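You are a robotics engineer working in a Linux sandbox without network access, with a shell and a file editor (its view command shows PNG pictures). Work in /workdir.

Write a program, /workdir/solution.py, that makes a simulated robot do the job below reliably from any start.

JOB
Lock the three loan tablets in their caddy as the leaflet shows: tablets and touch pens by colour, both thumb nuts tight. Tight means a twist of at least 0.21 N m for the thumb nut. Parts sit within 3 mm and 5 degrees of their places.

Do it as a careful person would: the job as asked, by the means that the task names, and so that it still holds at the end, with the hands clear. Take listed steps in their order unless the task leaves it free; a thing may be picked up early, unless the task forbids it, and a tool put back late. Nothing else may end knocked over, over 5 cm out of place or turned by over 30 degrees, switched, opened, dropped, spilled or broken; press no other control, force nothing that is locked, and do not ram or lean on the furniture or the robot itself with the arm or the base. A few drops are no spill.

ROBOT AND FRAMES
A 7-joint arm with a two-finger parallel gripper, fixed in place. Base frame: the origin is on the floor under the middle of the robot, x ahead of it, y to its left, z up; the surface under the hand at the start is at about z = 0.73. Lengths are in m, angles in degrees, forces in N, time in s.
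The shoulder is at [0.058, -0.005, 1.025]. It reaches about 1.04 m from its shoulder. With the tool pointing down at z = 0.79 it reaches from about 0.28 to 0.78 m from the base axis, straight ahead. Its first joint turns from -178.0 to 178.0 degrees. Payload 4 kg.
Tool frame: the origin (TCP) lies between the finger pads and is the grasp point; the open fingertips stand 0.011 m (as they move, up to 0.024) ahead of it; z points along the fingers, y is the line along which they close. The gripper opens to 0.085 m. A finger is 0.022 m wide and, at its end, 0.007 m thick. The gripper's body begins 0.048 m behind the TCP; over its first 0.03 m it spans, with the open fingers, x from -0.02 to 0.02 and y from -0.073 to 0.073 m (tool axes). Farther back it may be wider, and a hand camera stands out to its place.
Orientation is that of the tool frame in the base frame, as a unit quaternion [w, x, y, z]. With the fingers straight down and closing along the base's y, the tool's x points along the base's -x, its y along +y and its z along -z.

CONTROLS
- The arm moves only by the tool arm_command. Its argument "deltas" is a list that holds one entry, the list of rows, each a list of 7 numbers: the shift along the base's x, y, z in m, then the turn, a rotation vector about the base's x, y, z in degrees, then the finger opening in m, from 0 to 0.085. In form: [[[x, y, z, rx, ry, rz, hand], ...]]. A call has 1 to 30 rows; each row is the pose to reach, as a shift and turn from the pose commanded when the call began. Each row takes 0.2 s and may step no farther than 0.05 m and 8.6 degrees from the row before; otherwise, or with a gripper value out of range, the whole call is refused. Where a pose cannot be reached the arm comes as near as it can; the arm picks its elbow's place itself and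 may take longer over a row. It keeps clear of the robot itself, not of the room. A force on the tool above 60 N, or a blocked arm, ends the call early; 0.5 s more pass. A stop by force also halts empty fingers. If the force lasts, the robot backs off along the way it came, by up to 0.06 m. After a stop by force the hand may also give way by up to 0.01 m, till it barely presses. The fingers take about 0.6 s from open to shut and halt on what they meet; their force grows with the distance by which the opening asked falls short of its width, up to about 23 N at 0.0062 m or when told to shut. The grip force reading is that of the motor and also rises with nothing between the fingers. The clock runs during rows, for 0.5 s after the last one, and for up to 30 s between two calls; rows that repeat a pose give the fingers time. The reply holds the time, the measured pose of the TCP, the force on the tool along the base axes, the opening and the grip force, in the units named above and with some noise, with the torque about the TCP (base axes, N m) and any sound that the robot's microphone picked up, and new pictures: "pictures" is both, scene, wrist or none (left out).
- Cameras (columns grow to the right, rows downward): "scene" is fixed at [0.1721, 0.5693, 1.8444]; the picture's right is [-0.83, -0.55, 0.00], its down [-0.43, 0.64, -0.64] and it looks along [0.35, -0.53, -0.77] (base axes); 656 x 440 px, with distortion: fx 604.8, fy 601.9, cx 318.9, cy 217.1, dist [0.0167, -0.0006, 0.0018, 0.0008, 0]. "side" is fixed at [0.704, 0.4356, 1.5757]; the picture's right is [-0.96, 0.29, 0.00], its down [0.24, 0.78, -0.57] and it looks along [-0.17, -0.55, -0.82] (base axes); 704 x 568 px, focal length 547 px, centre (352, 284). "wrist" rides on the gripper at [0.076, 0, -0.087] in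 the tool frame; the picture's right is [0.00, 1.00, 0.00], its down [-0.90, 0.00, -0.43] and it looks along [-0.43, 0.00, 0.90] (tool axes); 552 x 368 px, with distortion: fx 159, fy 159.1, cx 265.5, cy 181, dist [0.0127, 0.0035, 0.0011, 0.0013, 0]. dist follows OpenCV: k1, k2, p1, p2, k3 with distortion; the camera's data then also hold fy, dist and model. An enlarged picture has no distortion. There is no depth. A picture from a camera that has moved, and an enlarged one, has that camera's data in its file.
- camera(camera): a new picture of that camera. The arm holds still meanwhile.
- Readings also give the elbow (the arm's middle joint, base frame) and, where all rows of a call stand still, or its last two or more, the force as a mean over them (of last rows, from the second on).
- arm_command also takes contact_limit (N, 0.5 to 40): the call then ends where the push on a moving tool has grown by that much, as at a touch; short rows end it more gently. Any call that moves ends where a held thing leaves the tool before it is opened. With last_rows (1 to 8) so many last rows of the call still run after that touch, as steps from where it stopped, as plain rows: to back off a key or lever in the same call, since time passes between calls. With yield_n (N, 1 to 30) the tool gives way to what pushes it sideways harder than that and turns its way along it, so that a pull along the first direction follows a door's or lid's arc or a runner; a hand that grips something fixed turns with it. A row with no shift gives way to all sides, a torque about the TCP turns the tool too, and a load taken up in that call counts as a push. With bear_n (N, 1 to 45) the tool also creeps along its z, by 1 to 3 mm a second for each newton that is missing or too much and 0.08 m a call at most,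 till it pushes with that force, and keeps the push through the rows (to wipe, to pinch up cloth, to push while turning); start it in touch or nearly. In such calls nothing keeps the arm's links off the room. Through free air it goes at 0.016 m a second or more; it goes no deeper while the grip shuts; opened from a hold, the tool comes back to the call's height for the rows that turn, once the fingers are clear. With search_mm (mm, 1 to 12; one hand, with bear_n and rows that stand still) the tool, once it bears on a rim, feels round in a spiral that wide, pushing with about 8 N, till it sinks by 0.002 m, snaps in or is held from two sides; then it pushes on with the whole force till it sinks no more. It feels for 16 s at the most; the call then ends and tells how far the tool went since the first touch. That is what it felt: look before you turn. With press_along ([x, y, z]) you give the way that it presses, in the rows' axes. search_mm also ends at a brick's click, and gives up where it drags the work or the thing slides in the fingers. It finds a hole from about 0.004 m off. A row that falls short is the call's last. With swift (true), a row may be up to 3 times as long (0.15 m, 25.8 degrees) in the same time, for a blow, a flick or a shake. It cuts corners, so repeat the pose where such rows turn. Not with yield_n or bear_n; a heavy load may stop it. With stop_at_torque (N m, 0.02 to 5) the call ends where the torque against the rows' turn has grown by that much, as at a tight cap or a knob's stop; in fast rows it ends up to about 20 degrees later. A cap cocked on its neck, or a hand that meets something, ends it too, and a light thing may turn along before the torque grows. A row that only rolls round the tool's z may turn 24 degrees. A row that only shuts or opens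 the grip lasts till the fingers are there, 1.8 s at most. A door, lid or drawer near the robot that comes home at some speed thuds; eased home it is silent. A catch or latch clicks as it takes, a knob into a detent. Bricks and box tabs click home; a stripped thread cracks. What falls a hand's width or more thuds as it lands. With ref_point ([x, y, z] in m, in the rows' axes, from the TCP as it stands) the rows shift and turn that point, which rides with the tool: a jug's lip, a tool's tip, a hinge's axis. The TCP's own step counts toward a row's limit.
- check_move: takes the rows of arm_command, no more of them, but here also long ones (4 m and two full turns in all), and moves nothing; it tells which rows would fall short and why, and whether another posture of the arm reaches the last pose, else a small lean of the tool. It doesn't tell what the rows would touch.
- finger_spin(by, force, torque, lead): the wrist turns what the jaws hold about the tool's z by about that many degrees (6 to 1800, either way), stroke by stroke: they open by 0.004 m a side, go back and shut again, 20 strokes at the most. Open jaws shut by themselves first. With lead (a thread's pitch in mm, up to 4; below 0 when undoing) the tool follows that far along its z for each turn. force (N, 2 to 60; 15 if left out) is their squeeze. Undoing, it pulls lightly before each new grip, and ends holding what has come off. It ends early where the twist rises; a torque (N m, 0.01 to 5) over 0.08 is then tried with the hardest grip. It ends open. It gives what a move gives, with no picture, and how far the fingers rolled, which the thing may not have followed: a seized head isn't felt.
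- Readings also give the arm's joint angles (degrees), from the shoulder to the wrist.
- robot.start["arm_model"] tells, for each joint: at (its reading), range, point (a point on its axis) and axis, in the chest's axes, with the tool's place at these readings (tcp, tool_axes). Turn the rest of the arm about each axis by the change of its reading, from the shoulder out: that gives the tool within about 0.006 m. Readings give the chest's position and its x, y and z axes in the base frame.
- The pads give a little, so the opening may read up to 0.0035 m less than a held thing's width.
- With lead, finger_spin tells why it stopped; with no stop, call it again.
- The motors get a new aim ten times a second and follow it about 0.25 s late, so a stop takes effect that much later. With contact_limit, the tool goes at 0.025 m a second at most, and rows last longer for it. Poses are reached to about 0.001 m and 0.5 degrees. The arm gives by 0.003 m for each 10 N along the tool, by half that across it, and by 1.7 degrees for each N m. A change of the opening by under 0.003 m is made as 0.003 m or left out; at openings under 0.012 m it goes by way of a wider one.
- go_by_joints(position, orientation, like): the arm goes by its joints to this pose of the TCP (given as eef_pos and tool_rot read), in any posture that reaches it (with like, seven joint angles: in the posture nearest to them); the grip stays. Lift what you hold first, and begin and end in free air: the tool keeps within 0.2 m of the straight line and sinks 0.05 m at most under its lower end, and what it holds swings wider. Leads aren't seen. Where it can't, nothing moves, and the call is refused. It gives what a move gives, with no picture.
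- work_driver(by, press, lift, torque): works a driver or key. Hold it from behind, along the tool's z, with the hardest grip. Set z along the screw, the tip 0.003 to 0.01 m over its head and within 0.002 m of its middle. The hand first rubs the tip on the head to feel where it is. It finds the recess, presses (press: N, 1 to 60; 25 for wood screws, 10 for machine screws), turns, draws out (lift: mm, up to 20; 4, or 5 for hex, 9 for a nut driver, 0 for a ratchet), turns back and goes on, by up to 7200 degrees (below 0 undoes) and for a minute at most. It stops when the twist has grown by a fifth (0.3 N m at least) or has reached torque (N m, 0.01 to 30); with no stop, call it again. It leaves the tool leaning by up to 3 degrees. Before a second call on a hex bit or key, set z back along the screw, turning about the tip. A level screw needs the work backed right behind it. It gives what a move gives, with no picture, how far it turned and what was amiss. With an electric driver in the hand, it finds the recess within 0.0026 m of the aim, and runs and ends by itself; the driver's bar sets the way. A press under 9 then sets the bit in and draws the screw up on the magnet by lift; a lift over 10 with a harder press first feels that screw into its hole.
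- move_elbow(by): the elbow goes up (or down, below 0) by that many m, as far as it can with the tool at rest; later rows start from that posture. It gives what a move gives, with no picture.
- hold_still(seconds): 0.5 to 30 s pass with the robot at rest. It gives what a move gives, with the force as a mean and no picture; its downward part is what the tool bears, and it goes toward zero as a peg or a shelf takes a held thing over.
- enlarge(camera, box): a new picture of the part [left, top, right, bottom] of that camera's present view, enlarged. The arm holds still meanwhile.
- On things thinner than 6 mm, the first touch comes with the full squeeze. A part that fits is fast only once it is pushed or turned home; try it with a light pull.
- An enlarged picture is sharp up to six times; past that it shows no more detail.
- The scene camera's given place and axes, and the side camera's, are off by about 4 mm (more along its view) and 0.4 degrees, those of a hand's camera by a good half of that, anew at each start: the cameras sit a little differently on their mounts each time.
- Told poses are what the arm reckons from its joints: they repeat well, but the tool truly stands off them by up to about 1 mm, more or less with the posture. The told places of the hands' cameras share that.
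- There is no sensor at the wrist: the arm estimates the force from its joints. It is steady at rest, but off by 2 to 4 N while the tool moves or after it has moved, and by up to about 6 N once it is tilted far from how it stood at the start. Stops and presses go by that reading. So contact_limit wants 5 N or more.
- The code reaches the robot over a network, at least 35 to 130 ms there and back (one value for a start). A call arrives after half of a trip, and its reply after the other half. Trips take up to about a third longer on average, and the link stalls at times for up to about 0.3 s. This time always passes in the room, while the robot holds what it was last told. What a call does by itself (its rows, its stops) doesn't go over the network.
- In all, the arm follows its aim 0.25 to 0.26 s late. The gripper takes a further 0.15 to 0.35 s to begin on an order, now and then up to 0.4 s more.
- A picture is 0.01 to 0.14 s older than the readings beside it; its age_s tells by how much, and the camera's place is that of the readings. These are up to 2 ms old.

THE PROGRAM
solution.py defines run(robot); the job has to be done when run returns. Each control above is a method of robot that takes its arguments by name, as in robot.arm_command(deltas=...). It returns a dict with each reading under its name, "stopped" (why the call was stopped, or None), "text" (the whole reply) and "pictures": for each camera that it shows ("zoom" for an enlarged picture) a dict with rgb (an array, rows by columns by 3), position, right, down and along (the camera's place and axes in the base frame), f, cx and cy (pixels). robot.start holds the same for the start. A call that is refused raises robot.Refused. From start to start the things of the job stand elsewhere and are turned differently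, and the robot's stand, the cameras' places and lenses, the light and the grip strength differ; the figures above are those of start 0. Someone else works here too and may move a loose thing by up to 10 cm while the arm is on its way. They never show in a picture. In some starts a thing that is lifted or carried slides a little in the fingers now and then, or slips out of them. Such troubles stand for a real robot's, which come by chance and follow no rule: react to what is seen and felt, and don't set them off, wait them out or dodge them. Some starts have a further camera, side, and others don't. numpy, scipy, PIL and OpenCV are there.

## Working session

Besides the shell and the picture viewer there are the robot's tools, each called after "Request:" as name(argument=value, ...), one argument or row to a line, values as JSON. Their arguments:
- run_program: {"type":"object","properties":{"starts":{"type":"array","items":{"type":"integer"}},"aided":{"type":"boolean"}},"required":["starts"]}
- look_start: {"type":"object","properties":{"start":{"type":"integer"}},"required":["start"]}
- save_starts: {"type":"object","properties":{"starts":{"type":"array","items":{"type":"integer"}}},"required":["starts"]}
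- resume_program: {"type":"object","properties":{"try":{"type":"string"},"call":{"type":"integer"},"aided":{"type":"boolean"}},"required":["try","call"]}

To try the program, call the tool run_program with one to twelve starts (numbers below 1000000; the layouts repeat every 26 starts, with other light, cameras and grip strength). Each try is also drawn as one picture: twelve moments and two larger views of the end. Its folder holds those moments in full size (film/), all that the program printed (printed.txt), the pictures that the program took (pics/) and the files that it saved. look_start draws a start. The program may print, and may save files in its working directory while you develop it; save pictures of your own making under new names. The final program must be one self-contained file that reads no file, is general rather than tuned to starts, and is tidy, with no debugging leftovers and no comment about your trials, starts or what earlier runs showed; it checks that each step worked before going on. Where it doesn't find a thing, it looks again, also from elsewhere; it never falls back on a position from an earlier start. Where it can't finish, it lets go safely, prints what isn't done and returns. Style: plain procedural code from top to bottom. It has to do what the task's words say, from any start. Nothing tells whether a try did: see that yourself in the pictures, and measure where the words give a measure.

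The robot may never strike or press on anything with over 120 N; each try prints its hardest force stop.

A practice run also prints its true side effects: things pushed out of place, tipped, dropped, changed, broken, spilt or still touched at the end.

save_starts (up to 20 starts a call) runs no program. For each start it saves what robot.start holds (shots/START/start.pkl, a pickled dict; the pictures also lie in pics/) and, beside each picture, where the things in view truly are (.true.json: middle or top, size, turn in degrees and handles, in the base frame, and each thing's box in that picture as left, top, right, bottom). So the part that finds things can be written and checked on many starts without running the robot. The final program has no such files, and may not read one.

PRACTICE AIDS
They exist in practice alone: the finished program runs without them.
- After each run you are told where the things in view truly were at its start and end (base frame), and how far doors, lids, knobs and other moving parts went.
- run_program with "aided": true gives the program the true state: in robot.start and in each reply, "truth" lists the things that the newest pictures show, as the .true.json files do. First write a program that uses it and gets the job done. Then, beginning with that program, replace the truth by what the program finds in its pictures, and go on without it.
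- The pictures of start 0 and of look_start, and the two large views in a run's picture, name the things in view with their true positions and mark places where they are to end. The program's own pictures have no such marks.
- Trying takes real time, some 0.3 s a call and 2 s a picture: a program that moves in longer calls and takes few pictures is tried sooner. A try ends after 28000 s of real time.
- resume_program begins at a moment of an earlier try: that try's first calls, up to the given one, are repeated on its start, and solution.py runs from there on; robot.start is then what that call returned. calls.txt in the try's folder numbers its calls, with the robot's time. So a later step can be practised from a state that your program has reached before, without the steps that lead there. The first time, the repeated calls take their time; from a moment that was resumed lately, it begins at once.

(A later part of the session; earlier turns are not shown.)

```bash
cd /workdir && awk '$1>815 && $1<1250' runs/033_start42/dev.txt | grep -v " #[0-9]* arm" | cut -c1-170 | grep -E "PRINT|PUT|grip|taken|held|SLID| v[0-9]* (sleeve|base)" | head -70
```

```text
 818.8       SLID #334 sleeve ['insert', 'travel', 'move'] z 959 TRUE [  44.4   31.5 -191.9] tilt 5 [0.5, -0.6, 0.6] 0.0
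 818.8 PRINT sleeve: the arm was stopped on its way (stopped in row 6: the held thing left the tool; the commanded pose is now the measured one)
 820.0       SLID #335 sleeve ['run', 'install', 'recover'] z 959 TRUE [  42.8   31.5 -193. ] tilt 0 [0.1, -0.6, 0.6] 0.0
 836.2    v74 sleeve [-1.2 -3.9  0.   0. ] 0.02 TRUE [41.3 -5.3 -0.4] tilt 0
 836.2    v74 sleeve [4.2 0.3 0.  0. ] 0.05 TRUE [28.9 -9.5 -0.4] tilt 0
 836.2    v74 sleeve [3.1 7.1 0.  0. ] 0.08 TRUE [ 32.1 -21.3  -0.4] tilt 0
 836.2    v74 sleeve [ 1.6 -1.7  0.   0. ] 0.06 TRUE [ 38.5 -14.5  -0.4] tilt 0
 836.2    v74 sleeve [0.9 1.4 0.  0. ] 0.03 TRUE [ 44.2 -15.6  -0.4] tilt 0
 836.2    v74 sleeve [3.6 5.2 0.  0. ] 0.02 TRUE [ 43.5 -14.4  -0.4] tilt 0
 836.2    v74 sleeve [-2.  -0.9  0.   0. ] 0.00 TRUE [47.1 -3.3 -0.4] tilt 0
 836.2    v74 sleeve [-3.7 -0.5  0.   0. ] 0.03 TRUE [43.8 -1.7 -0.4] tilt 0
 836.2    v74 sleeve [ 1.3 -3.6  0.   0. ] 0.06 TRUE [33.9 -0.7 -0.4] tilt 0
 836.2   grip (8, 0.022, 0, 0) 90 330 ease 3.8 cpu 0.2
 844.2    v75 sleeve [0.1 0.1 0.  0. ] 0.83 TRUE [-0.1  0.4 -0.4] tilt 0
 850.8   taken gap 0.0168 hold [-0.1  0.   0.5] F 28.7 call 350
 867.7    v76 base [ 0.3 -1.4 -0.2 -0.1] 0.93
 867.7    held TRUE [-0.5  0.1  0.3] tilt 0 q [-4.7, 33.2, 11.2, 78.4, -6.1, 60.9, -2.8]
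 928.2       SLID #371 sleeve ['work_down', 'wiggle_down', 'push'] z 938 TRUE [-0.1  0.1 -0.3] tilt 2 [-0.6, -0.2, 8.4] 0.0168
 961.4 PRINT sleeve: it does not go in
 966.9   PUT BACK
 971.3       SLID #384 sleeve ['put_back', 'travel', 'move'] z 961 TRUE [0.4 0.3 0.4] tilt 1 [0.2, -0.6, -1.8] 0.0168
1006.8    v77 sleeve [ 0.6 -0.5  0.   0. ] 0.85 TRUE [-0.8 -0.1 -0.4] tilt 0
1006.8   grip (8, 0.022, 0, 0) 90 330 ease 3.8 cpu 0.2
1013.9    v78 sleeve [-0.2  0.1  0.   0. ] 0.86 TRUE [-0.6 -0.2 -0.4] tilt 0
1020.6   taken gap 0.0168 hold [-0.1  0.  -0.3] F 28.6 call 402
1037.4    v79 base [-0.5 -0.3 -0.3 -0.1] 0.90
1037.4    held TRUE [ 0.4 -0.4 -0.2] tilt 0 q [-4.5, 33.3, 11.8, 78.5, -6.6, 60.7, -1.9]
1120.6       SLID #429 sleeve ['work_down', 'wiggle_down', 'push'] z 938 TRUE [-0.  -0.3 -0.5] tilt 2 [0.6, -0.4, 8.3] 0.0168
1130.7 PRINT sleeve: it does not go in
1135.3   PUT BACK
1144.1       SLID #437 sleeve ['put_back', 'travel', 'move'] z 960 TRUE [-0.1  0.4 -0.4] tilt 2 [0.2, -1.4, -0.6] 0.0168
1147.5       SLID #438 sleeve ['put_back', 'travel', 'move'] z 814 TRUE [-0.2  0.4  0.1] tilt 2 [-0.6, -0.8, -0.1] 0.0168
1173.8    v80 sleeve [ 0.7 -1.1  0.   0. ] 0.85 TRUE [-0.2 -0.1 -0.4] tilt 0
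1173.8   grip (8, 0.015, 0, 0) 90 330 ease 3.8 cpu 0.5
1181.1    v81 sleeve [-0.   0.1  0.   0. ] 0.83 TRUE [-0.2 -0.2 -0.4] tilt 0
1187.3   taken gap 0.0168 hold [-0.3  0.  -0.5] F 29.4 call 453
1204.1    v82 base [ 0.7 -1.4 -0.3  0.6] 0.92
1204.1    held TRUE [-0.1 -0.5 -0.7] tilt 0 q [-4.6, 33.0, 11.7, 77.5, -6.2, 62.2, -2.7]
1246.4    v83 base [-0.1  0.5  0.1  0.4] 0.97
1246.4    v84 sleeve [-0.2 -0.3  0.   0. ] 1.00 TRUE [-0.4  0.8 -0.4] tilt 0
```

```bash
cd /workdir && awk '$1>150 && $1<252' runs/033_start40/dev.txt | cut -c1-170 | grep -v "#[0-9]* arm"; echo; awk '$1>1200 && $1<1245' runs/033_start42/dev.txt | grep -v " #[0-9]* arm" | cut -c1-170;  awk '$1>866 && $1<925' runs/033_start42/dev.txt | grep -v " #[0-9]* arm" | cut -c1-170; echo; awk '$1>899 && $1<955' runs/033_start32/dev.txt | grep -v " #[0-9]* arm" | cut -c1-170; tail -22 runs/033_start32/dev.txt | grep -v " #[0-9]* arm" | cut -c1-170
```

```text
 150.2    after release TRUE [-0.2  0.2 -0.6] tilt 0
 152.3    v12 base [0.6 0.2 0.2 0.1] 0.98
 152.3    v13 divider [-0.2  0.2  0.  -0. ] 1.00 TRUE [-0.7 -0.2 -0.6] tilt 0
 152.3 INSTALL divider None [ 0. 60.] call 57
 161.2    v14 divider [ 0.2 -0.3  0.   0. ] 1.00 TRUE [-0.7 -0.5 -0.6] tilt 0
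 161.2   grip (32, 0.026, -0.018, -7) 0 0 ease 3.1 cpu 2.0
 168.2    v15 divider [-0. -0.  0.  0.] 0.45 TRUE [-0.7 -0.5 -0.6] tilt 0
 175.2   taken gap 0.0058 hold [-0.2  0.   0.2] F 20.2 call 66
 182.1       SLID #68 divider ['install', 'lift', 'move'] z 1006 TRUE [-1.9  0.2 -0.8] tilt 7 [0.9, 0.3, -2.0] 0.0038
 191.2    v16 base [-0.4 -0.1  0.8 -0. ] 0.94
 191.2    held TRUE [-1.3 -0.3 -0. ] tilt 0 q [-28.6, 34.0, -4.0, 109.9, -60.2, 15.6, 86.8]
 196.0    lowered, left -0.1 [ 0.7 -0.8] F [1.0, 1.1, -0.6] call 73
 202.6    wiggled, left -0.0 True [1.0, 1.8, 0.2]
 207.3       SLID #75 divider ['insert_plate', 'slot_in', 'push'] z 834 TRUE [-2.8  0.3 -0.6] tilt 4 [6.0, 2.0, 8.2] 0.0038
 209.6       SLID #76 divider ['insert_plate', 'slot_in', 'lower'] z 830 TRUE [-4.3 -0.3 -0.3] tilt 6 [1.2, 1.4, 2.5] 0.0038
 209.6    lowered, left 8.5 [ 4.8 -0.2] F [1.2, 1.4, 2.5] call 76
 209.6   slot_in True left 8.5
 219.7       SLID #79 divider ['insert_plate', 'square_up', 'lower'] z 845 TRUE [-2.6 -0.2  0.2] tilt 3 [-0.1, 1.1, 5.2] 0.0038
 219.7    lowered, left 3.0 [ 1.3 -0. ] F [-0.1, 1.1, 5.2] call 79
 221.3       SLID #80 divider ['insert_plate', 'square_up', 'set_fingers'] z 842 TRUE [-0.7 -2.   0.3] tilt 2 [1.1, 1.4, 1.1] 0.0122
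 222.5       SLID #81 divider ['insert_plate', 'square_up', 'move'] z 841 TRUE [-2.3 -2.5  0.3] tilt 3 [0.7, 0.9, 0.2] 0.0122
 224.1       SLID #82 divider ['square_up', 'close_on', 'set_fingers'] z 841 TRUE [-2.1 -0.4 -0.8] tilt 0 [0.5, 1.2, 0.7] 0.0038
 226.4   SQUARED [ 0.   0.  -0.5] TRUE [-1.9  0.2 -0.5] tilt 0
 226.4    v17 base [-2.1  0.1  1.3  0.5] 0.93
 226.4    held TRUE [-1.9  0.2 -0.5] tilt 0 q [-29.5, 34.8, -3.8, 108.8, -59.6, 16.5, 87.0]
 232.1    lowered, left 0.2 [ 0. -0.] F [0.9, 1.3, 0.4] call 86
 238.7    wiggled, left -0.1 True [1.5, 2.4, -0.4]
 242.5       SLID #88 divider ['insert_plate', 'slot_in', 'push'] z 838 TRUE [-2.9  0.3 -1. ] tilt 0 [1.8, 0.6, 0.7] 0.0038
 242.5   slot_in True left 17.4
 245.5       SLID #89 divider ['insert_plate', 'square_up', 'move'] z 863 TRUE [-3.6 -0.1 -0.9] tilt 3 [0.4, 1.2, -1.1] 0.0038
 251.9    lowered, left 2.6 [ 1.1 -0.6] F [0.2, 2.5, 4.3] call 91

1204.1    v82 base [ 0.7 -1.4 -0.3  0.6] 0.92
1204.1    held TRUE [-0.1 -0.5 -0.7] tilt 0 q [-4.6, 33.0, 11.7, 77.5, -6.2, 62.2, -2.7]
1209.0    lowered, left -0.1 [ 0.2 -0. ] F [-0.3, -0.6, 1.3] call 461
1215.6    wiggled, left 0.6 True [-0.6, 1.9, 0.7]
1217.9    lowered, left 48.3 [-0.9  0.6] F [-1.5, 2.0, 0.8] call 463
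1224.5    wiggled, left 5.9 True [-5.6, 4.4, 9.4]
1227.8    lowered, left 23.2 [-0.8  0.9] F [-1.4, 2.6, -1.5] call 465
1234.4    wiggled, left 2.2 True [-3.5, 5.7, 2.3]
1237.3    lowered, left 0.4 [-0.1  0.6] F [-2.5, 4.5, 3.1] call 467
1237.3    before release TRUE [-0.2  0.   0.6] tilt 1
1244.0    after release TRUE [ 0.   1.  -0.4] tilt 0
 867.7    v76 base [ 0.3 -1.4 -0.2 -0.1] 0.93
 867.7    held TRUE [-0.5  0.1  0.3] tilt 0 q [-4.7, 33.2, 11.2, 78.4, -6.1, 60.9, -2.8]
 872.5    lowered, left 0.3 [ 0.2 -0.2] F [1.3, -0.8, 1.4] call 358
 879.1    wiggled, left -0.3 True [-1.5, 2.0, 1.5]
 881.5    lowered, left 48.0 [-0.5  0.7] F [-2.0, 1.8, 0.9] call 360
 888.1    wiggled, left 5.9 True [-5.4, 3.9, 9.3]
 890.0    lowered, left 47.8 [-0.4  0.8] F [-2.9, 1.7, 0.8] call 362
 896.6    wiggled, left 6.0 True [-5.0, 4.1, 9.5]
 898.5    lowered, left 47.8 [-0.2  0.6] F [-2.0, 1.9, 1.1] call 364
 904.8    lowered, left -0.2 [ 0.9 -1. ] F [-0.9, 0.3, 0.8] call 366
 911.4    wiggled, left 4.0 True [1.2, -1.4, 5.5]
 913.2    lowered, left 58.8 [ 0.9 -0.6] F [0.5, -0.3, -0.3] call 368
 919.8    wiggled, left 5.9 True [0.1, 0.7, 8.3]
 921.6    lowered, left 58.8 [ 0.9 -0.1] F [0.3, 0.4, 0.4] call 370

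 899.9    lowered, left 48.1 [0.  0.5] F [-2.0, 2.3, 0.2] call 365
 906.3    lowered, left 0.3 [ 0.2 -1.1] F [-1.1, -0.3, 0.0] call 367
 912.9    wiggled, left -1.0 True [-2.2, 2.4, 0.6]
 915.2    lowered, left 48.0 [-1.4  0.4] F [-2.2, 2.0, 1.6] call 369
 920.8    wiggled, left 6.0 False [-2.6, 1.0, 0.9]
 927.4    lowered, left -0.2 [-0.   0.1] F [-1.8, 0.3, -0.1] call 372
 934.0    wiggled, left 0.5 True [3.5, -1.0, -0.5]
 936.4    lowered, left 48.0 [1.4 0.6] F [0.4, -0.8, 0.7] call 374
 943.0    wiggled, left 6.0 True [2.8, -0.5, 7.5]
 945.0    lowered, left 48.0 [ 0.8 -0. ] F [2.5, -0.5, 1.2] call 376
 951.6    wiggled, left 6.0 True [2.3, -1.0, 7.9]
 953.6    lowered, left 48.1 [ 0.4 -0. ] F [2.4, -1.0, -0.2] call 378
 953.6 PRINT sleeve: it does not go in
1769.1    lowered, left 47.7 [ 0.4 -0.1] F [3.2, -0.1, -0.4] call 631
1769.1 PRINT sleeve: it does not go in
1775.8   PUT BACK
1797.8    lowered, left 0.0 [0.5 0.5] F [-0.2, -0.1, 1.2] call 640
1811.5    v99 sleeve [0.  0.9 0.  0. ] 1.00 TRUE [ 0.7 -0.1 -0. ] tilt 0
1811.5   grip (0, 0.022, 0, 0) 30 330 ease 4.0 cpu 0.0
1817.0    v100 sleeve [ 0.2 -0.3  0.   0. ] 0.96 TRUE [ 0.5  0.2 -0. ] tilt 0
1823.8   taken gap 0.0166 hold [0.4 0.  1. ] F 36.6 call 653
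1835.2       SLID #656 sleeve ['insert', 'travel', 'move'] z 959 TRUE [-0.  -0.2  1.9] tilt 0 [-0.4, 1.3, -0.6] 0.0166
1840.8    v101 base [-1.  -0.2 -0.2 -0.2] 0.73
1840.8    held TRUE [ 0.4 -0.5  1.6] tilt 0 q [-17.7, 40.8, 19.7, 65.2, -13.1, 76.1, 3.1]
1845.8    lowered, left -0.5 [-0.2  0. ] F [0.0, 0.7, 0.0] call 661
1852.4    wiggled, left 0.4 True [0.1, 2.1, -0.3]
1854.8    lowered, left 46.8 [0.3 0.3] F [-1.0, 0.7, 1.4] call 663
1861.4    wiggled, left 5.9 True [-1.2, 2.6, 9.7]
1867.2    lowered, left -1.5 [0.  0.3] F [1.3, 1.9, 2.9] call 665
1867.2    before release TRUE [-0.2  0.7 -0. ] tilt 0
1872.8    after release TRUE [-0.2  0.7 -0. ] tilt 0
1872.8 PRINT Not done: sleeve: it does not stay upright
1872.8 END
```

```bash
cd /workdir && cat lv.py; python3 lv.py 33:40/15,16,17,18+33:28/11,15 3 330 nofit
```

```text
"""lv.py RUN view[,view..] [cols] [height] [nofit]: shows logged views with their best fit"""
from off import *
def logged(d):
    if not d.startswith('runs'): d=glob.glob('runs/%03d_start%s'%(int(d.split(':')[0]),d.split(':')[1] if ':' in d else '*'))[0]
    return pickle.load(open(d+'/log.pkl','rb'))
def restore(l):
    reset(); world.eye,world.gap,world.base,world.rack,world.table,world.hold=[l[k] for k in ('eye','gap','base','rack','table','hold')]
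    for p,(ps,st) in zip(world.parts,l['parts']): p.pose,p.seated=ps,st
    world.held=None if l['held'] is None else world.parts[l['held']]
    return Record(light=cv2.GaussianBlur((l['rgb'].astype(np.float32)/255)**2.2,(0,0),.8),rgb=l['rgb'],lens=l['lens'],tool=l['tool'])
def show(l,n,fits=True):
    v=restore(l); im=cv2.resize(v.rgb[:,:,::-1],None,fx=2,fy=2,interpolation=cv2.INTER_CUBIC)
    if fits and l['fits']:
        s,o,f,e=l['fits'][0]; draw(v,o,f,col=(255,128,0),im=im)
        if e is not None:
            for q,m in zip(*e): cv2.circle(im,(int((2*q[0]+.5)*8),int((2*q[1]+.5)*8)),8,(0,255,0) if abs(m)<.0005 else (0,0,255),-1,cv2.LINE_AA,3)
    cv2.putText(im,'%s %s %s'%(n,l['tag'],'%.2f'%l['fits'][0][0] if l['fits'] else ''),(5,30),0,1,(0,255,255),2)
    return im
if __name__=='__main__':
    ims=[]
    for spec in sys.argv[1].split('+'):
        r,ns=spec.split('/'); L=logged(r)
        for n in ns.split(','):
            for k in (range(int(n.split('-')[0]),int(n.split('-')[1])+1) if '-' in n else [int(n)]): ims.append(show(L[k],k,len(sys.argv)<5))
    tile(ims,'pics/t.png',int(sys.argv[2]) if len(sys.argv)>2 else 3,int(sys.argv[3]) if len(sys.argv)>3 else 400)
```

View /workdir/pics/t.png

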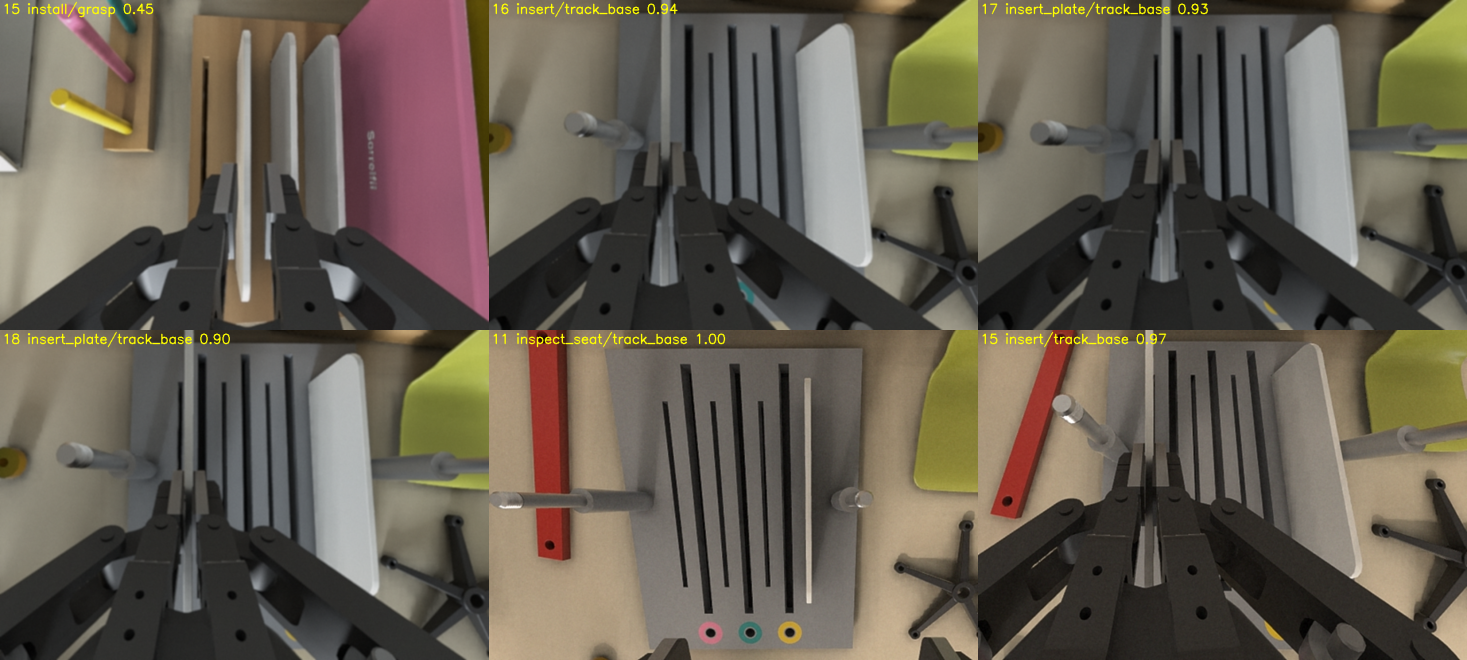

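```bash
cd /workdir; wc -l src/*.py dev.py; cat src/a_head.py src/e_motion.py
```

```text
  136 src/a_head.py
   78 src/b_solids.py
  220 src/c_vision.py
   84 src/d_models.py
  164 src/e_motion.py
  237 src/f_find.py
  322 src/g_steps.py
  126 src/h_run.py
  114 dev.py
 1481 total
"""Locks the three loan tablets in their caddy, in the leaflet's order.

Dividers, tablets, touch pens, sleeves, lock bar, thumb nuts: each part is found with the hand
camera, gripped in a way that keeps the hand clear of its neighbours, lowered into its place by
feel and checked in a picture.  Lengths are in metres, angles in degrees, poses are 4 x 4 matrices.
"""
from contextlib import suppress
from functools import lru_cache
from itertools import chain, product
from types import SimpleNamespace as Record

import cv2
import numpy as np
from numpy.linalg import inv, norm
from scipy.optimize import least_squares
from scipy.spatial.transform import Rotation

# The robot.
SHOULDER = np.array([0.06, 0.0, 1.025])
UPPER_ARM, FOREARM, HAND = 0.4208, 0.3143, 0.3095
FINGERTIP = 0.0232                      # how far the nearly shut fingers end ahead of the TCP
PAD = 0.011                             # half the width of a finger
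WIDE = 0.085
# A finger's outline: distance back from its tip, thickness, half width.
FINGER = np.array([[0.000, 0.007, 0.011], [0.010, 0.008, 0.011], [0.013, 0.013, 0.012],
                   [0.034, 0.015, 0.0135], [0.039, 0.023, 0.0195], [0.050, 0.031, 0.0195],
                   [0.088, 0.061, 0.0195], [0.104, 0.061, 0.0195]])

# The table and the caddy.  The caddy's frame lies in the middle of its slots, on its top face,
# with x along the slots, away from the pen holes.
TABLE = 0.730
BASE_HEIGHT = 0.026
SLOT_DEPTH = 0.020
COLOUR_ROWS = {"pink": 0.04, "teal": 0.0, "yellow": -0.04}
DIVIDER_ROWS = (-0.06, 0.06, -0.02, 0.02)
PEN_HOLES = -0.128
POST_ROWS = (-0.088, 0.088)
POST_SHOULDER, POST_TOP = 0.084, 0.143
PITCH, THREAD = 0.00125, 0.007          # a nut goes down this far in one turn, and in all
TIGHT = 0.28                            # the twist (N m) that a nut is to bear: 0.21 and a margin
CLEAR = TABLE + BASE_HEIGHT + POST_TOP + 0.022      # whatever is above this height passes over everything

# The rack.  Its frame lies on the table under the middle tablet, with y towards the dividers.
RACK_FLOOR = 0.004
KIT_RADIUS = 0.55                       # what lies farther from the rack belongs to other kits
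DRAW_OUT = 0.035                        # a part that has risen this far is out of its slot
RACK_TABLETS = (0.0325, 0.0, -0.0325)
RACK_DIVIDERS = (0.1457, 0.1187, 0.0917, 0.0647)
RACK_PENS = ((0.025, 0.2045), (0.065, 0.2045), (0.105, 0.2045))

# The parts.  A part's frame lies in the middle of its underside.  Each kind has its size, the turns
# at which it can be gripped, the finger opening to take it with, how deep and how far off its middle
# it may be gripped (best first), how far it goes down after meeting its slot or post, and how much of
# that way may be left when it stops, as it may have slid down in the fingers.
ANY_TURN = tuple(range(0, 360, 15))
DIVIDER = Record(name="divider", size=(0.160, 0.004, 0.085), corner=0.013, turns=(0, 180), opening=0.012,
                 depths=(0.026, 0.018, 0.013, 0.009), offsets=(0, -0.006, -0.012, -0.018), leans=(0, -7, 7, -14, 14, -18, 18),
                 entry=SLOT_DEPTH, slack=0.003)
TABLET = Record(name="tablet", size=(0.213, 0.007, 0.138), corner=0.011, turns=(0, 180), opening=0.016,
                depths=(0.030, 0.024, 0.018), offsets=(0,), leans=(0,), entry=SLOT_DEPTH, slack=0.003)
PEN = Record(name="touch pen", size=(0.009, 0.009, 0.110), turns=ANY_TURN, opening=0.017,
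             depths=(0.028, 0.020, 0.014, 0.010), offsets=(0, -0.004), leans=(0,), entry=SLOT_DEPTH, slack=0.015)
SLEEVE = Record(name="sleeve", size=(0.018, 0.018, 0.036), turns=ANY_TURN, opening=0.028,
                depths=(0.022, 0.015, 0.010), offsets=(0, -0.004, -0.008), leans=(0,), entry=0.059, slack=0.018)
BAR = Record(name="lock bar", size=(0.204, 0.024, 0.012), turns=(0, 180), opening=0.034,
             depths=(0.0095,), offsets=(0, -0.01, 0.01, -0.02, 0.02, -0.03, 0.03), leans=(0, -4, 4, -8, 8),
             entry=0.023, slack=0.007)
NUT = Record(name="thumb nut", size=(0.030, 0.030, 0.014), turns=ANY_TURN, opening=0.040,
             depths=(0.0115,), offsets=(0,), leans=(0,), entry=0.011, slack=0.0015)

# Weights on the logarithms of red, green and blue whose sum is higher inside an edge than outside it.
# Those of the colours add up to nought, so that shadows make no edge.
TONES = {"dark": (-0.33, -0.34, -0.33), "light": (0.33, 0.34, 0.33), "pink": (0.5, -1.0, 0.5),
         "teal": (-1.0, 0.6, 0.4), "yellow": (0.3, 0.7, -1.0), "red": (1.0, -0.7, -0.3),
         "wood": (1.0, 0.0, -1.0), "grey": (-1.0, 0.0, 1.0)}

# What the program knows about the robot and the room; run() fills it.
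world = Record()


class Setback(Exception):
    """A step did not work out; the message says what was seen or felt."""


# ------------------------------------------------------------------------------------------- poses

def pose(x=0.0, y=0.0, z=0.0, yaw=0.0, pitch=0.0, roll=0.0):
    angles = np.radians([yaw, pitch, roll])
    (sy, sp, sr), (cy, cp, cr) = np.sin(angles).tolist(), np.cos(angles).tolist()
    return np.array([[cy * cp, cy * sp * sr - sy * cr, cy * sp * cr + sy * sr, x],
                     [sy * cp, sy * sp * sr + cy * cr, sy * sp * cr - cy * sr, y],
                     [-sp, cp * sr, cp * cr, z],
                     [0, 0, 0, 1]])


def apply(frame, points):
    return np.asarray(points) @ frame[:3, :3].T + frame[:3, 3]


def shifted(frame, shift):
    moved = frame.copy()
    moved[:3, 3] += shift
    return moved


def raised(frame, height):
    return shifted(frame, [0, 0, height])


def wrap(angle):
    return (angle + 180) % 360 - 180


def heading(frame):
    """The turn of a frame about the vertical; for the tool, the side on which its camera is."""
    side = frame[:2, 1] * np.sign(frame[2, 2])
    return np.degrees(np.arctan2(-side[0], side[1]))


def bearing(point):
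    return np.degrees(np.arctan2(point[1] - SHOULDER[1], point[0] - SHOULDER[0]))


def radius(point):
    return norm(point[:2] - SHOULDER[:2])


def direction(angle):
    return np.array([np.cos(np.radians(angle)), np.sin(np.radians(angle)), 0.0])


def tool_down(yaw, tilt=0.0, lean=0.0):
    """The tool pointing down, tilted to point towards its camera's side and leaned across its jaws."""
    return pose(yaw=yaw, roll=lean) @ pose(pitch=-tilt, roll=180)


# ------------------------------------------------------------------------------------------ moving

def posture(tool):
    """The joint angles for a pose of the tool with the elbow on top, or None if it is out of easy reach."""
    wrist = apply(tool, (0, 0, -HAND))
    span = norm(wrist - SHOULDER)
    if not 0.26 < span < 0.725:
        return None
    rise = np.arcsin((wrist[2] - SHOULDER[2]) / span) + np.arccos((UPPER_ARM ** 2 + span ** 2 - FOREARM ** 2) / (2 * UPPER_ARM * span))
    shoulder = 90 - np.degrees(rise)
    elbow = np.degrees(np.arccos((span ** 2 - UPPER_ARM ** 2 - FOREARM ** 2) / (2 * UPPER_ARM * FOREARM)))
    hand = pose(yaw=bearing(wrist), pitch=shoulder + elbow).T @ tool
    swivel, bend, roll = np.degrees([np.arctan2(-hand[1, 2], hand[0, 2]), np.arccos(hand[2, 2]), np.arctan2(hand[2, 1], hand[2, 0])])
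    if abs(swivel) > 90:
        swivel, bend, roll = wrap(swivel + 180), -bend, wrap(roll + 180)
    if not -50 < bend < 110 or abs(roll) > 170:
        return None
    return [bearing(wrist), shoulder, 0.0, elbow, swivel, bend, roll]


def body(kind=None, hold=None):
    """Points of the gripper and of a part in it, by default the one that it holds, in the tool's frame."""
    if kind is None and world.held is None:
        return gripper_points(world.opening)
    if kind is None:
        kind, hold = world.held.kind, world.hold
    return np.vstack([gripper_points(kind.opening), corners(inv(hold), kind.size)])


def lifted(tool, points):
    """The pose raised until the points pass over everything, leaned towards the robot if its reach asks for it."""
    placed_points = apply(tool, points)
    foot = placed_points[placed_points[:, 2] < placed_points[:, 2].min() + 0.001].mean(0)
    pivot = pose(*foot, bearing(foot))
    for lean in range(0, 31, 3):
        leaned = pivot @ pose(pitch=-lean) @ inv(pivot) @ tool
        leaned = raised(leaned, max(0, CLEAR - apply(leaned, points)[:, 2].min()))
        if posture(leaned) is not None:
            return leaned
    return raised(tool, max(0, CLEAR - foot[2]))


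def room(tool):
    """How far, up to 0.02, the gripper keeps from the furniture in a pose; below nought if out of reach."""
    return -1.0 if posture(tool) is None else min(0.02, clearance(apply(tool, body()), furniture()))


def note(reply):
    """Keeps the readings of a reply."""
    world.tool = pose(*reply["eef_pos"])
    world.tool[:3, :3] = Rotation.from_quat(np.roll(reply["tool_rot"], -1)).as_matrix()
    world.gap, world.joints = reply["finger_gap"], reply["joint angles"]
    return reply


def turn_between(start, end):
    return Rotation.from_matrix(end[:3, :3] @ start[:3, :3].T).as_rotvec(degrees=True)


def blend(start, end, share):
    frame = shifted(start, share * (end - start)[:3, 3])
    frame[:3, :3] = Rotation.from_rotvec(share * turn_between(start, end), degrees=True).as_matrix() @ start[:3, :3]
    return frame


def send(poses, **options):
    """One call of the arm through these poses; tells why it was stopped, if it was.

    Half of what the tool then misses is made up for in the next call, unless it holds on to the caddy."""
    rows = [[*(frame - world.aim)[:3, 3], *turn_between(world.aim, frame), world.opening] for frame in poses]
    reply = note(world.robot.arm_command(deltas=[np.array(rows).tolist()], **options))
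    bound = world.held is not None and world.held.seated
    world.aim = world.tool if reply["stopped"] else blend(poses[-1], world.tool, 0 if bound else 0.5)
    return reply["stopped"]


def glide(path, step, **options):
    """Takes the tool along a path, given as a function from 0 to 1, starting and ending softly."""
    samples = [path(share) for share in np.linspace(0, 1, 13)]
    rows = 1.6 * 12 * max(max(norm((end - start)[:3, 3]) / step, norm(turn_between(start, end)) / 7.5)
                          for start, end in zip(samples, samples[1:]))
    calls = int(rows / 28) + 1
    shares = (1 - np.cos(np.linspace(0, np.pi, int(rows / calls) + 3)[1:])) / 2
    for call in range(calls):
        stopped = send([path((call + share) / calls) for share in (*shares, 1)], **options)
        if stopped:
            return stopped
    return None


def arc(start, end, inward=0.0):
    """The path between two poses round the robot, with the wrist turning the way that it can."""
    ends = [np.array([bearing(frame[:3, 3]), radius(frame[:3, 3]), frame[2, 3], wrap(heading(frame) - bearing(frame[:3, 3]))])
            for frame in (start, end)]
    attitudes = [pose(yaw=-heading(frame)) @ shifted(frame, -frame[:3, 3]) for frame in (start, end)]

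    def path(share):
        angle, distance, height, turn = ends[0] + share * (ends[1] - ends[0])
        place = SHOULDER + (distance - inward * np.sin(np.pi * share)) * direction(angle)
        return pose(*place[:2], height, angle + turn) @ blend(*attitudes, share)

    return path


def move(target, step=0.03, inward=0.0, **options):
    """Moves through free air."""
    for bulge in (inward, 0.0):
        stopped = glide(arc(world.aim, target, bulge), step, **options)
        if stopped:
            raise Setback(f"the arm was stopped on its way ({stopped})")
        if norm((world.tool - target)[:3, 3]) < 0.002 and norm(turn_between(world.tool, target)) < 1.5:
            return
    if norm((world.tool - target)[:3, 3]) > 0.005 or norm(turn_between(world.tool, target)) > 3:
        raise Setback("the arm fell short of its pose")


def travel(target):
    """Goes up, across above everything and down to a pose."""
    start, end = lifted(world.aim, body()), lifted(target, body())
    if start[2, 3] > world.aim[2, 3] + 0.002:
        move(start)
    inward = max((0, 0.04, 0.08, -0.04, 0.14),
                 key=lambda bulge: min(room(arc(start, end, bulge)(share)) for share in np.linspace(0.1, 0.9, 9)))
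    move(end, inward=inward)
    if end[2, 3] > target[2, 3] + 0.0005:
        move(target, 0.02)


def set_fingers(opening):
    world.opening = opening
    return send([world.aim] * 3)


def high_pose(angle, distance=0.42, tilt=25):
    return pose(*(SHOULDER + distance * direction(angle))[:2], 1.17) @ tool_down(angle, tilt)


def straighten_arm():
    """Brings the empty hand high up, with the elbow on top and the wrist in the middle of its range."""
    move(raised(world.aim, np.clip(1.1 - world.aim[2, 3], 0, CLEAR + 0.06 - apply(world.aim, body())[:, 2].min()).clip(0)))
    target = high_pose(bearing(world.tool[:3, 3]), tilt=10)
    orientation = np.roll(Rotation.from_matrix(target[:3, :3]).as_quat(), 1)
    note(world.robot.go_by_joints(position=target[:3, 3].tolist(), orientation=orientation.tolist(), like=posture(target)))
    world.aim = world.tool


def look_at(point, yaw=None, tilt=10, height=1.06):
    """Takes the camera as nearly over a point as the arm can."""
    angle = bearing(point)
    turn = 0 if yaw is None else wrap(2 * (yaw - angle)) / 2
    if world.held is None:
        world.opening, tilts = WIDE, (tilt, -10, 0, 20, 30, 40)
    else:
        tilts = (np.degrees(np.arcsin(world.hold[2, 0])),)
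    choices = product((0, 0.03, 0.06, 0.1, 0.15, 0.2, -0.04, -0.08, -0.14), tilts, (1, 0.5, 0))
    for back, slope, share in sorted(choices, key=lambda choice: 900 * abs(choice[0]) + abs(choice[1] - tilt) - choice[2] * abs(turn)):
        camera = pose(*(point - back * direction(angle))[:2], height)
        tool = camera @ tool_down(angle + share * turn, slope) @ pose(*-CAMERA_MOUNT[:3, 3])
        tool = raised(tool, max(0, CLEAR - apply(tool, body())[:, 2].min()))
        if room(tool) >= 0.02:
            return travel(tool)
    raise Setback("the camera cannot be brought over the place")
```

```bash
cd /workdir; cat src/g_steps.py
```

```text
# ---------------------------------------------------------------------------------- choosing a grip

def grip_poses(kind, tilt, depth, offset, lean):
    """The tool in a part's frame as it takes the part, and once the part has lined up with the pads."""
    sine = np.sin(np.radians(tilt))
    anchor = -0.012 * sine          # the point of the fingertip's edge that is over the offset
    height = kind.size[2] - depth + PAD * abs(sine) + anchor * sine + kind.opening / 2 * abs(np.sin(np.radians(lean)))
    return [pose(offset, 0, height) @ tool_down(0, tilt, roll) @ pose(-anchor, 0, -FINGERTIP) for roll in (lean, 0)]


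def ease(kind, frame, hold, rise, solids):
    """Rates a grip on a part that is to rise straight up from a pose.

    The rating is the room round the gripper in mm, up to 4, less a little for an awkward arm."""
    low, high = frame @ hold, raised(frame @ hold, rise)
    joints = posture(low)
    if joints is None or posture(high) is None:
        return -np.inf
    top = lifted(high, body(kind, hold))
    lean = norm(turn_between(high, top))
    if posture(top) is None:
        return -np.inf
    tools = [low] + [blend(high, top, share) for share in (0.15, 0.3, 0.5) if lean > 1]
    room_left = clearance(np.vstack([apply(tool, gripper_points(kind.opening)) for tool in tools]), solids)
    return 1000 * min(room_left, 0.004) - (joints[6] / 170) ** 2 - max(0, 20 - joints[5]) / 50 - lean / 30


def near(solids, frame):
    return [solid for solid in solids if clearance(raised(frame, 0.05)[None, :3, 3], [solid]) < 0.22]


def ease_in_caddy(part, turn, hold, solids):
    sweep = (0, -30, -60) if part.kind is NUT else (0,)
    return min(ease(part.kind, world.base @ part.seat @ pose(yaw=turn + more), hold, part.kind.entry + 0.012, solids) for more in sweep)


def choose_grip(part):
    """The grip that has most room both where the part stands and in the caddy."""
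    kind = part.kind
    at_start, at_seat = (near(surroundings(part), frame) for frame in (part.pose, world.base @ part.seat))

    def cost(choice):
        tilt, depth, offset, lean = choice
        return 0.015 * abs(tilt) + 3 * (1 - depth / kind.depths[0]) ** 2 + 60 * (kind.depths[0] - depth) + 35 * abs(offset) + 0.05 * abs(lean)

    best = Record(rating=-np.inf, ease=-np.inf)
    for choice in sorted(product((0, 8, -8, 16, -16, 24, 32, 40), kind.depths, kind.offsets, kind.leans), key=cost):
        if best.rating > 4 - cost(choice):
            break
        taking, hold = grip_poses(kind, *choice)
        starts = {turn: ease(kind, part.pose @ pose(yaw=turn), taking, DRAW_OUT, at_start) for turn in kind.turns}
        if max(starts.values()) - cost(choice) <= best.rating:
            continue
        seats = {turn: ease_in_caddy(part, turn, hold, at_seat) for turn in kind.turns}
        if kind is TABLET or part.seated:
            start = seat = max(kind.turns, key=lambda turn: min(starts[turn], seats[turn]))
        else:
            start, seat = max(starts, key=starts.get), max(seats, key=seats.get)
        least = min(starts[start], seats[seat])
        if least - cost(choice) > best.rating:
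            best = Record(rating=least - cost(choice), ease=least, choice=choice, start=start, seat=seat, taking=taking, hold=hold)
    if best.ease < 0.1:
        raise Setback("there is no room or reach to grip it")
    return best


# ------------------------------------------------------------------------------ taking and fitting

def holding(kind):
    return abs(world.gap - kind.size[1]) < 0.003


def carry_to(frame):
    """The pose of the tool that puts the held part into a pose."""
    return frame @ world.hold


def height_over(frame):
    """How far the held part is above a pose."""
    return world.tool[2, 3] - carry_to(frame)[2, 3]


def seat_of(part):
    """The pose that the held part is to have in the caddy."""
    return world.base @ part.seat @ pose(yaw=world.grip.seat)


def close_on(frame, tool):
    """Shuts the fingers on a part, and notes by how much the tool has missed its pose in the part's frame."""
    world.hold = shifted(world.grip.hold, (inv(frame) @ world.tool - tool)[:3, 3] * [1, 0, 1])
    set_fingers(0.0)


def grasp(part):
    """Grips a part after a last look between the fingers."""
    kind, grip = part.kind, choose_grip(part)
    rise = grip.choice[1] + 0.014
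    world.opening, world.grip = kind.opening, grip
    travel(raised(part.pose @ pose(yaw=grip.start) @ grip.taking, rise))
    view = take_view(top_of(kind, part.pose))
    found = fit_part(view, part, part.pose, blockers(view, part), 0.003, 0 if kind is DIVIDER else 0.004)
    if found.share > 0.55:
        part.pose = found.pose
    elif found.share < 0.3 and not part.seated:
        raise Setback("it is no longer where it was")
    frame = part.pose @ pose(yaw=grip.start)
    move(raised(frame @ grip.taking, rise - 0.008), 0.005)
    move(frame @ grip.taking, 0.004, contact_limit=8)
    close_on(frame, grip.taking)
    if world.gap < kind.size[1] - 0.003:
        raise Setback("the fingers shut on nothing")
    world.held = part


def lift(part):
    move(raised(part.pose @ pose(yaw=world.grip.start) @ world.grip.taking, DRAW_OUT), 0.005)
    if not holding(part.kind):
        raise Setback("it does not lie flat between the fingers")
    move(lifted(world.aim, body()), 0.02)


def let_go():
    """Opens the fingers a little and draws them straight up."""
    kind, world.held = world.held.kind, None
    set_fingers(kind.opening)
    move(raised(world.aim, kind.depths[0] + 0.01), 0.01)
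    move(lifted(world.aim, body()))


def push(poses, **options):
    """Takes the held part through poses until it meets something; tells whether it did."""
    stopped = send([carry_to(frame) for frame in poses], **options)
    if not holding(world.held.kind):
        raise Setback("it has left the fingers")
    return bool(stopped)


def lower(frame, step):
    """Lowers the held part towards a pose until it meets something; how far above the pose it then is."""
    glide(arc(world.aim, carry_to(frame)), step, contact_limit=8)
    if not holding(world.held.kind):
        raise Setback("it has left the fingers")
    return height_over(frame)


def wiggle_down(start, depth, across, along=0.0):
    """Lowers the held part from a pose by some depth, wiggling it so that it finds its opening."""
    phases = np.arange(1, 31) * np.pi / 3
    swell = np.minimum(1, np.minimum(phases, phases[-1] - phases) / np.pi)
    return not push([raised(start @ pose(size * along * np.cos(phase), size * across * np.sin(phase)), -depth * phase / phases[-1])
                     for phase, size in zip(phases, swell)], contact_limit=12)


def slot_in(kind, seat):
    """Puts one corner of the held plate into its slot, draws it against the slot's end and lowers the rest.

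    Tells whether the corner went in."""
    half, slope = kind.size[0] / 2, np.degrees(0.0056 / kind.size[0])

    def cornered(depth, shift, share=1.0):
        return seat @ pose(shift - half, 0, SLOT_DEPTH - depth, pitch=-share * slope) @ pose(half)

    stations = [cornered(0.0035, 0.002), cornered(0.0035, -0.0022), cornered(0.011, -0.0018), cornered(0.013, 0, 0)]
    move(carry_to(cornered(-0.016, 0.002)), 0.004)
    if lower(cornered(-0.002, 0.002), 0.002) > 0.002 or not wiggle_down(cornered(-0.002, 0.002), 0.0055, 0.002):
        return False
    if not push([blend(start, end, share) for start, end in zip(stations, stations[1:]) for share in np.linspace(0, 1, 8)[1:]], contact_limit=12):
        lower(seat, 0.002)
    return True


def square_up(part):
    """Stands the held plate on the caddy beside its slot and grips it anew."""
    seat = seat_of(part)
    stand = raised(shifted(seat, world.base[:3, 1] * (0.009 if part.seat[1, 3] <= 0 else -0.009)), SLOT_DEPTH)
    move(carry_to(raised(seat, SLOT_DEPTH + 0.022)), 0.004)
    move(carry_to(raised(stand, 0.022)), 0.004)
    lower(stand, 0.002)
    stand = stand @ pose((inv(stand) @ world.tool @ inv(world.hold))[0, 3])
    set_fingers(part.kind.opening)
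    move(stand @ world.grip.hold, 0.003)
    close_on(stand, world.grip.hold)
    if not holding(part.kind):
        raise Setback("it has left the fingers")
    move(raised(world.aim, 0.016), 0.004)


def insert_plate(part):
    """Slots a plate in.  The way in which it fails to go in tells to which side it sits in the fingers."""
    for attempt in range(6):
        entered = slot_in(part.kind, seat_of(part))
        if height_over(seat_of(part)) < part.kind.slack:
            return
        square_up(part)
        if attempt > 0:
            world.hold = shifted(world.hold, [-0.0022 if entered else 0.0022, 0, 0])
        if not track_base(0.0015):
            break
    raise Setback("it does not go into its slot")


def work_down(frame, entry):
    """Lowers the held part into a pose, wiggling it into its opening and past any ledge on the way."""
    move(carry_to(raised(frame, entry + 0.016)), 0.004)
    left = entry + 0.002 + lower(raised(frame, entry + 0.002), 0.002)
    for _ in range(3):
        if left > 0.001 and wiggle_down(raised(frame, left), min(0.006, left), 0.0015, 0.0015):
            left = lower(frame, 0.003)
        else:
            break
    return height_over(frame)


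def insert_peg(part):
    """Lowers a pen into its hole or a part over its post, trying along the pads where it lands on the rim."""
    kind = part.kind
    bottom = THREAD if kind is NUT else 0
    for shift in (0, 0.002, -0.002, 0.004, -0.004, 0.006, -0.006, 0.008, -0.008)[:9 if kind is PEN else 3]:
        if work_down(seat_of(part) @ pose(shift, 0, bottom), kind.entry - bottom) < kind.slack:
            return
    raise Setback("it does not go in")


def insert(part):
    """Brings the held part over its place and lowers it in."""
    for _ in range(2):
        travel(carry_to(raised(seat_of(part), part.kind.entry + 0.018)))
        if track_base(0.0015):
            break
        find_base()
        if ease_in_caddy(part, world.grip.seat, world.hold, surroundings(part)) < 0.1:
            put_back(part)
            raise Setback("the base has been moved to where this grip does not do")
    (insert_plate if part.kind in (DIVIDER, TABLET) else insert_peg)(part)
    part.seated, part.rise = True, np.clip(height_over(seat_of(part)), 0, THREAD) if part.kind is NUT else 0


def put_back(part):
    """Puts the held part down where it was taken from."""
    frame = part.pose @ pose(yaw=world.grip.start)
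    travel(carry_to(raised(frame, DRAW_OUT + 0.01)))
    if part.kind.name in LOOSE_PATCHES:
        lower(frame, 0.002)
    else:
        work_down(frame, 0.026)
    let_go()


# -------------------------------------------------------------------------------- tightening a nut

def stroke_of(part):
    """The angles between which the tool has room and reach to turn round the nut's post."""
    seat, ends = world.base @ part.seat, []
    solids = near(surroundings(part), seat)
    for way in (5, -5):
        angle = world.grip.seat
        while abs(angle - world.grip.seat) < 80 and ease(NUT, seat @ pose(yaw=angle + way), world.hold, THREAD, solids) > 0.1:
            angle += way
        ends.append(angle)
    return ends


def angle_round(seat, near_angle):
    """How the tool is turned round a post."""
    return near_angle + wrap(heading(inv(seat) @ world.aim @ inv(world.hold)) - near_angle)


def turn_round(seat, angle, height, **options):
    """Turns the tool round a post to an angle, as it goes to a height above the nut's seat.

    Tells whether the twist stopped it."""
    start = np.array([(world.aim - carry_to(seat))[2, 3], angle_round(seat, angle)])

    def path(share):
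        rise, turn = start + share * ([height, angle] - start)
        return carry_to(seat @ pose(z=rise, yaw=turn))

    stopped = glide(path, 0.03, **options)
    if stopped and "torque" not in stopped:
        raise Setback(f"the hand was stopped as it turned ({stopped})")
    if norm((world.tool @ inv(world.hold) - seat)[:2, 3]) > 0.004:
        raise Setback("the post is no longer where it was")
    return bool(stopped)


def pads_slip(seat, start):
    """Turns the nut in small steps.  If it stays behind, the pads ride over its corners and the fingers part."""
    gaps = [world.gap]
    for step in range(6, 43, 6):
        turn_round(seat, start - step, 0)
        gaps.append(world.gap)
    return (gaps - np.minimum.accumulate(gaps)).max() > 0.00055


def screw_down(part):
    """Turns the held nut down its post stroke by stroke.

    It is tight when it bears the twist, and again right at the start of the next stroke, or when it holds
    against the slipping pads of the hardest grip, which takes more.  The twist reads the worse the more the
    tool is tilted, so the limit is raised whenever it is reached by a nut that still has to be running free."""
    seat, (start, end) = world.base @ part.seat, stroke_of(part)
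    limit, borne, slipping = TIGHT + 0.4 * abs(world.hold[2, 0]), False, False
    while part.rise > -0.005:
        angle = angle_round(seat, end)
        resisted = turn_round(seat, end, max(0, part.rise - PITCH * (angle - end) / 360), stop_at_torque=limit)
        stroke = angle - angle_round(seat, end)
        part.rise -= PITCH * max(stroke, 15) / 360
        if slipping or borne and resisted and stroke < 20:
            part.tight = True
            return
        borne = resisted and part.rise < 0.002
        if resisted and not borne:
            limit += 0.1
        set_fingers(NUT.opening)
        turn_round(seat, start, max(0, part.rise))
        set_fingers(0.0)
        if not holding(NUT):
            raise Setback("it is no longer on its post")
        slipping = part.rise < 0 and not resisted and pads_slip(seat, start)
    raise Setback("it does not come tight")
```

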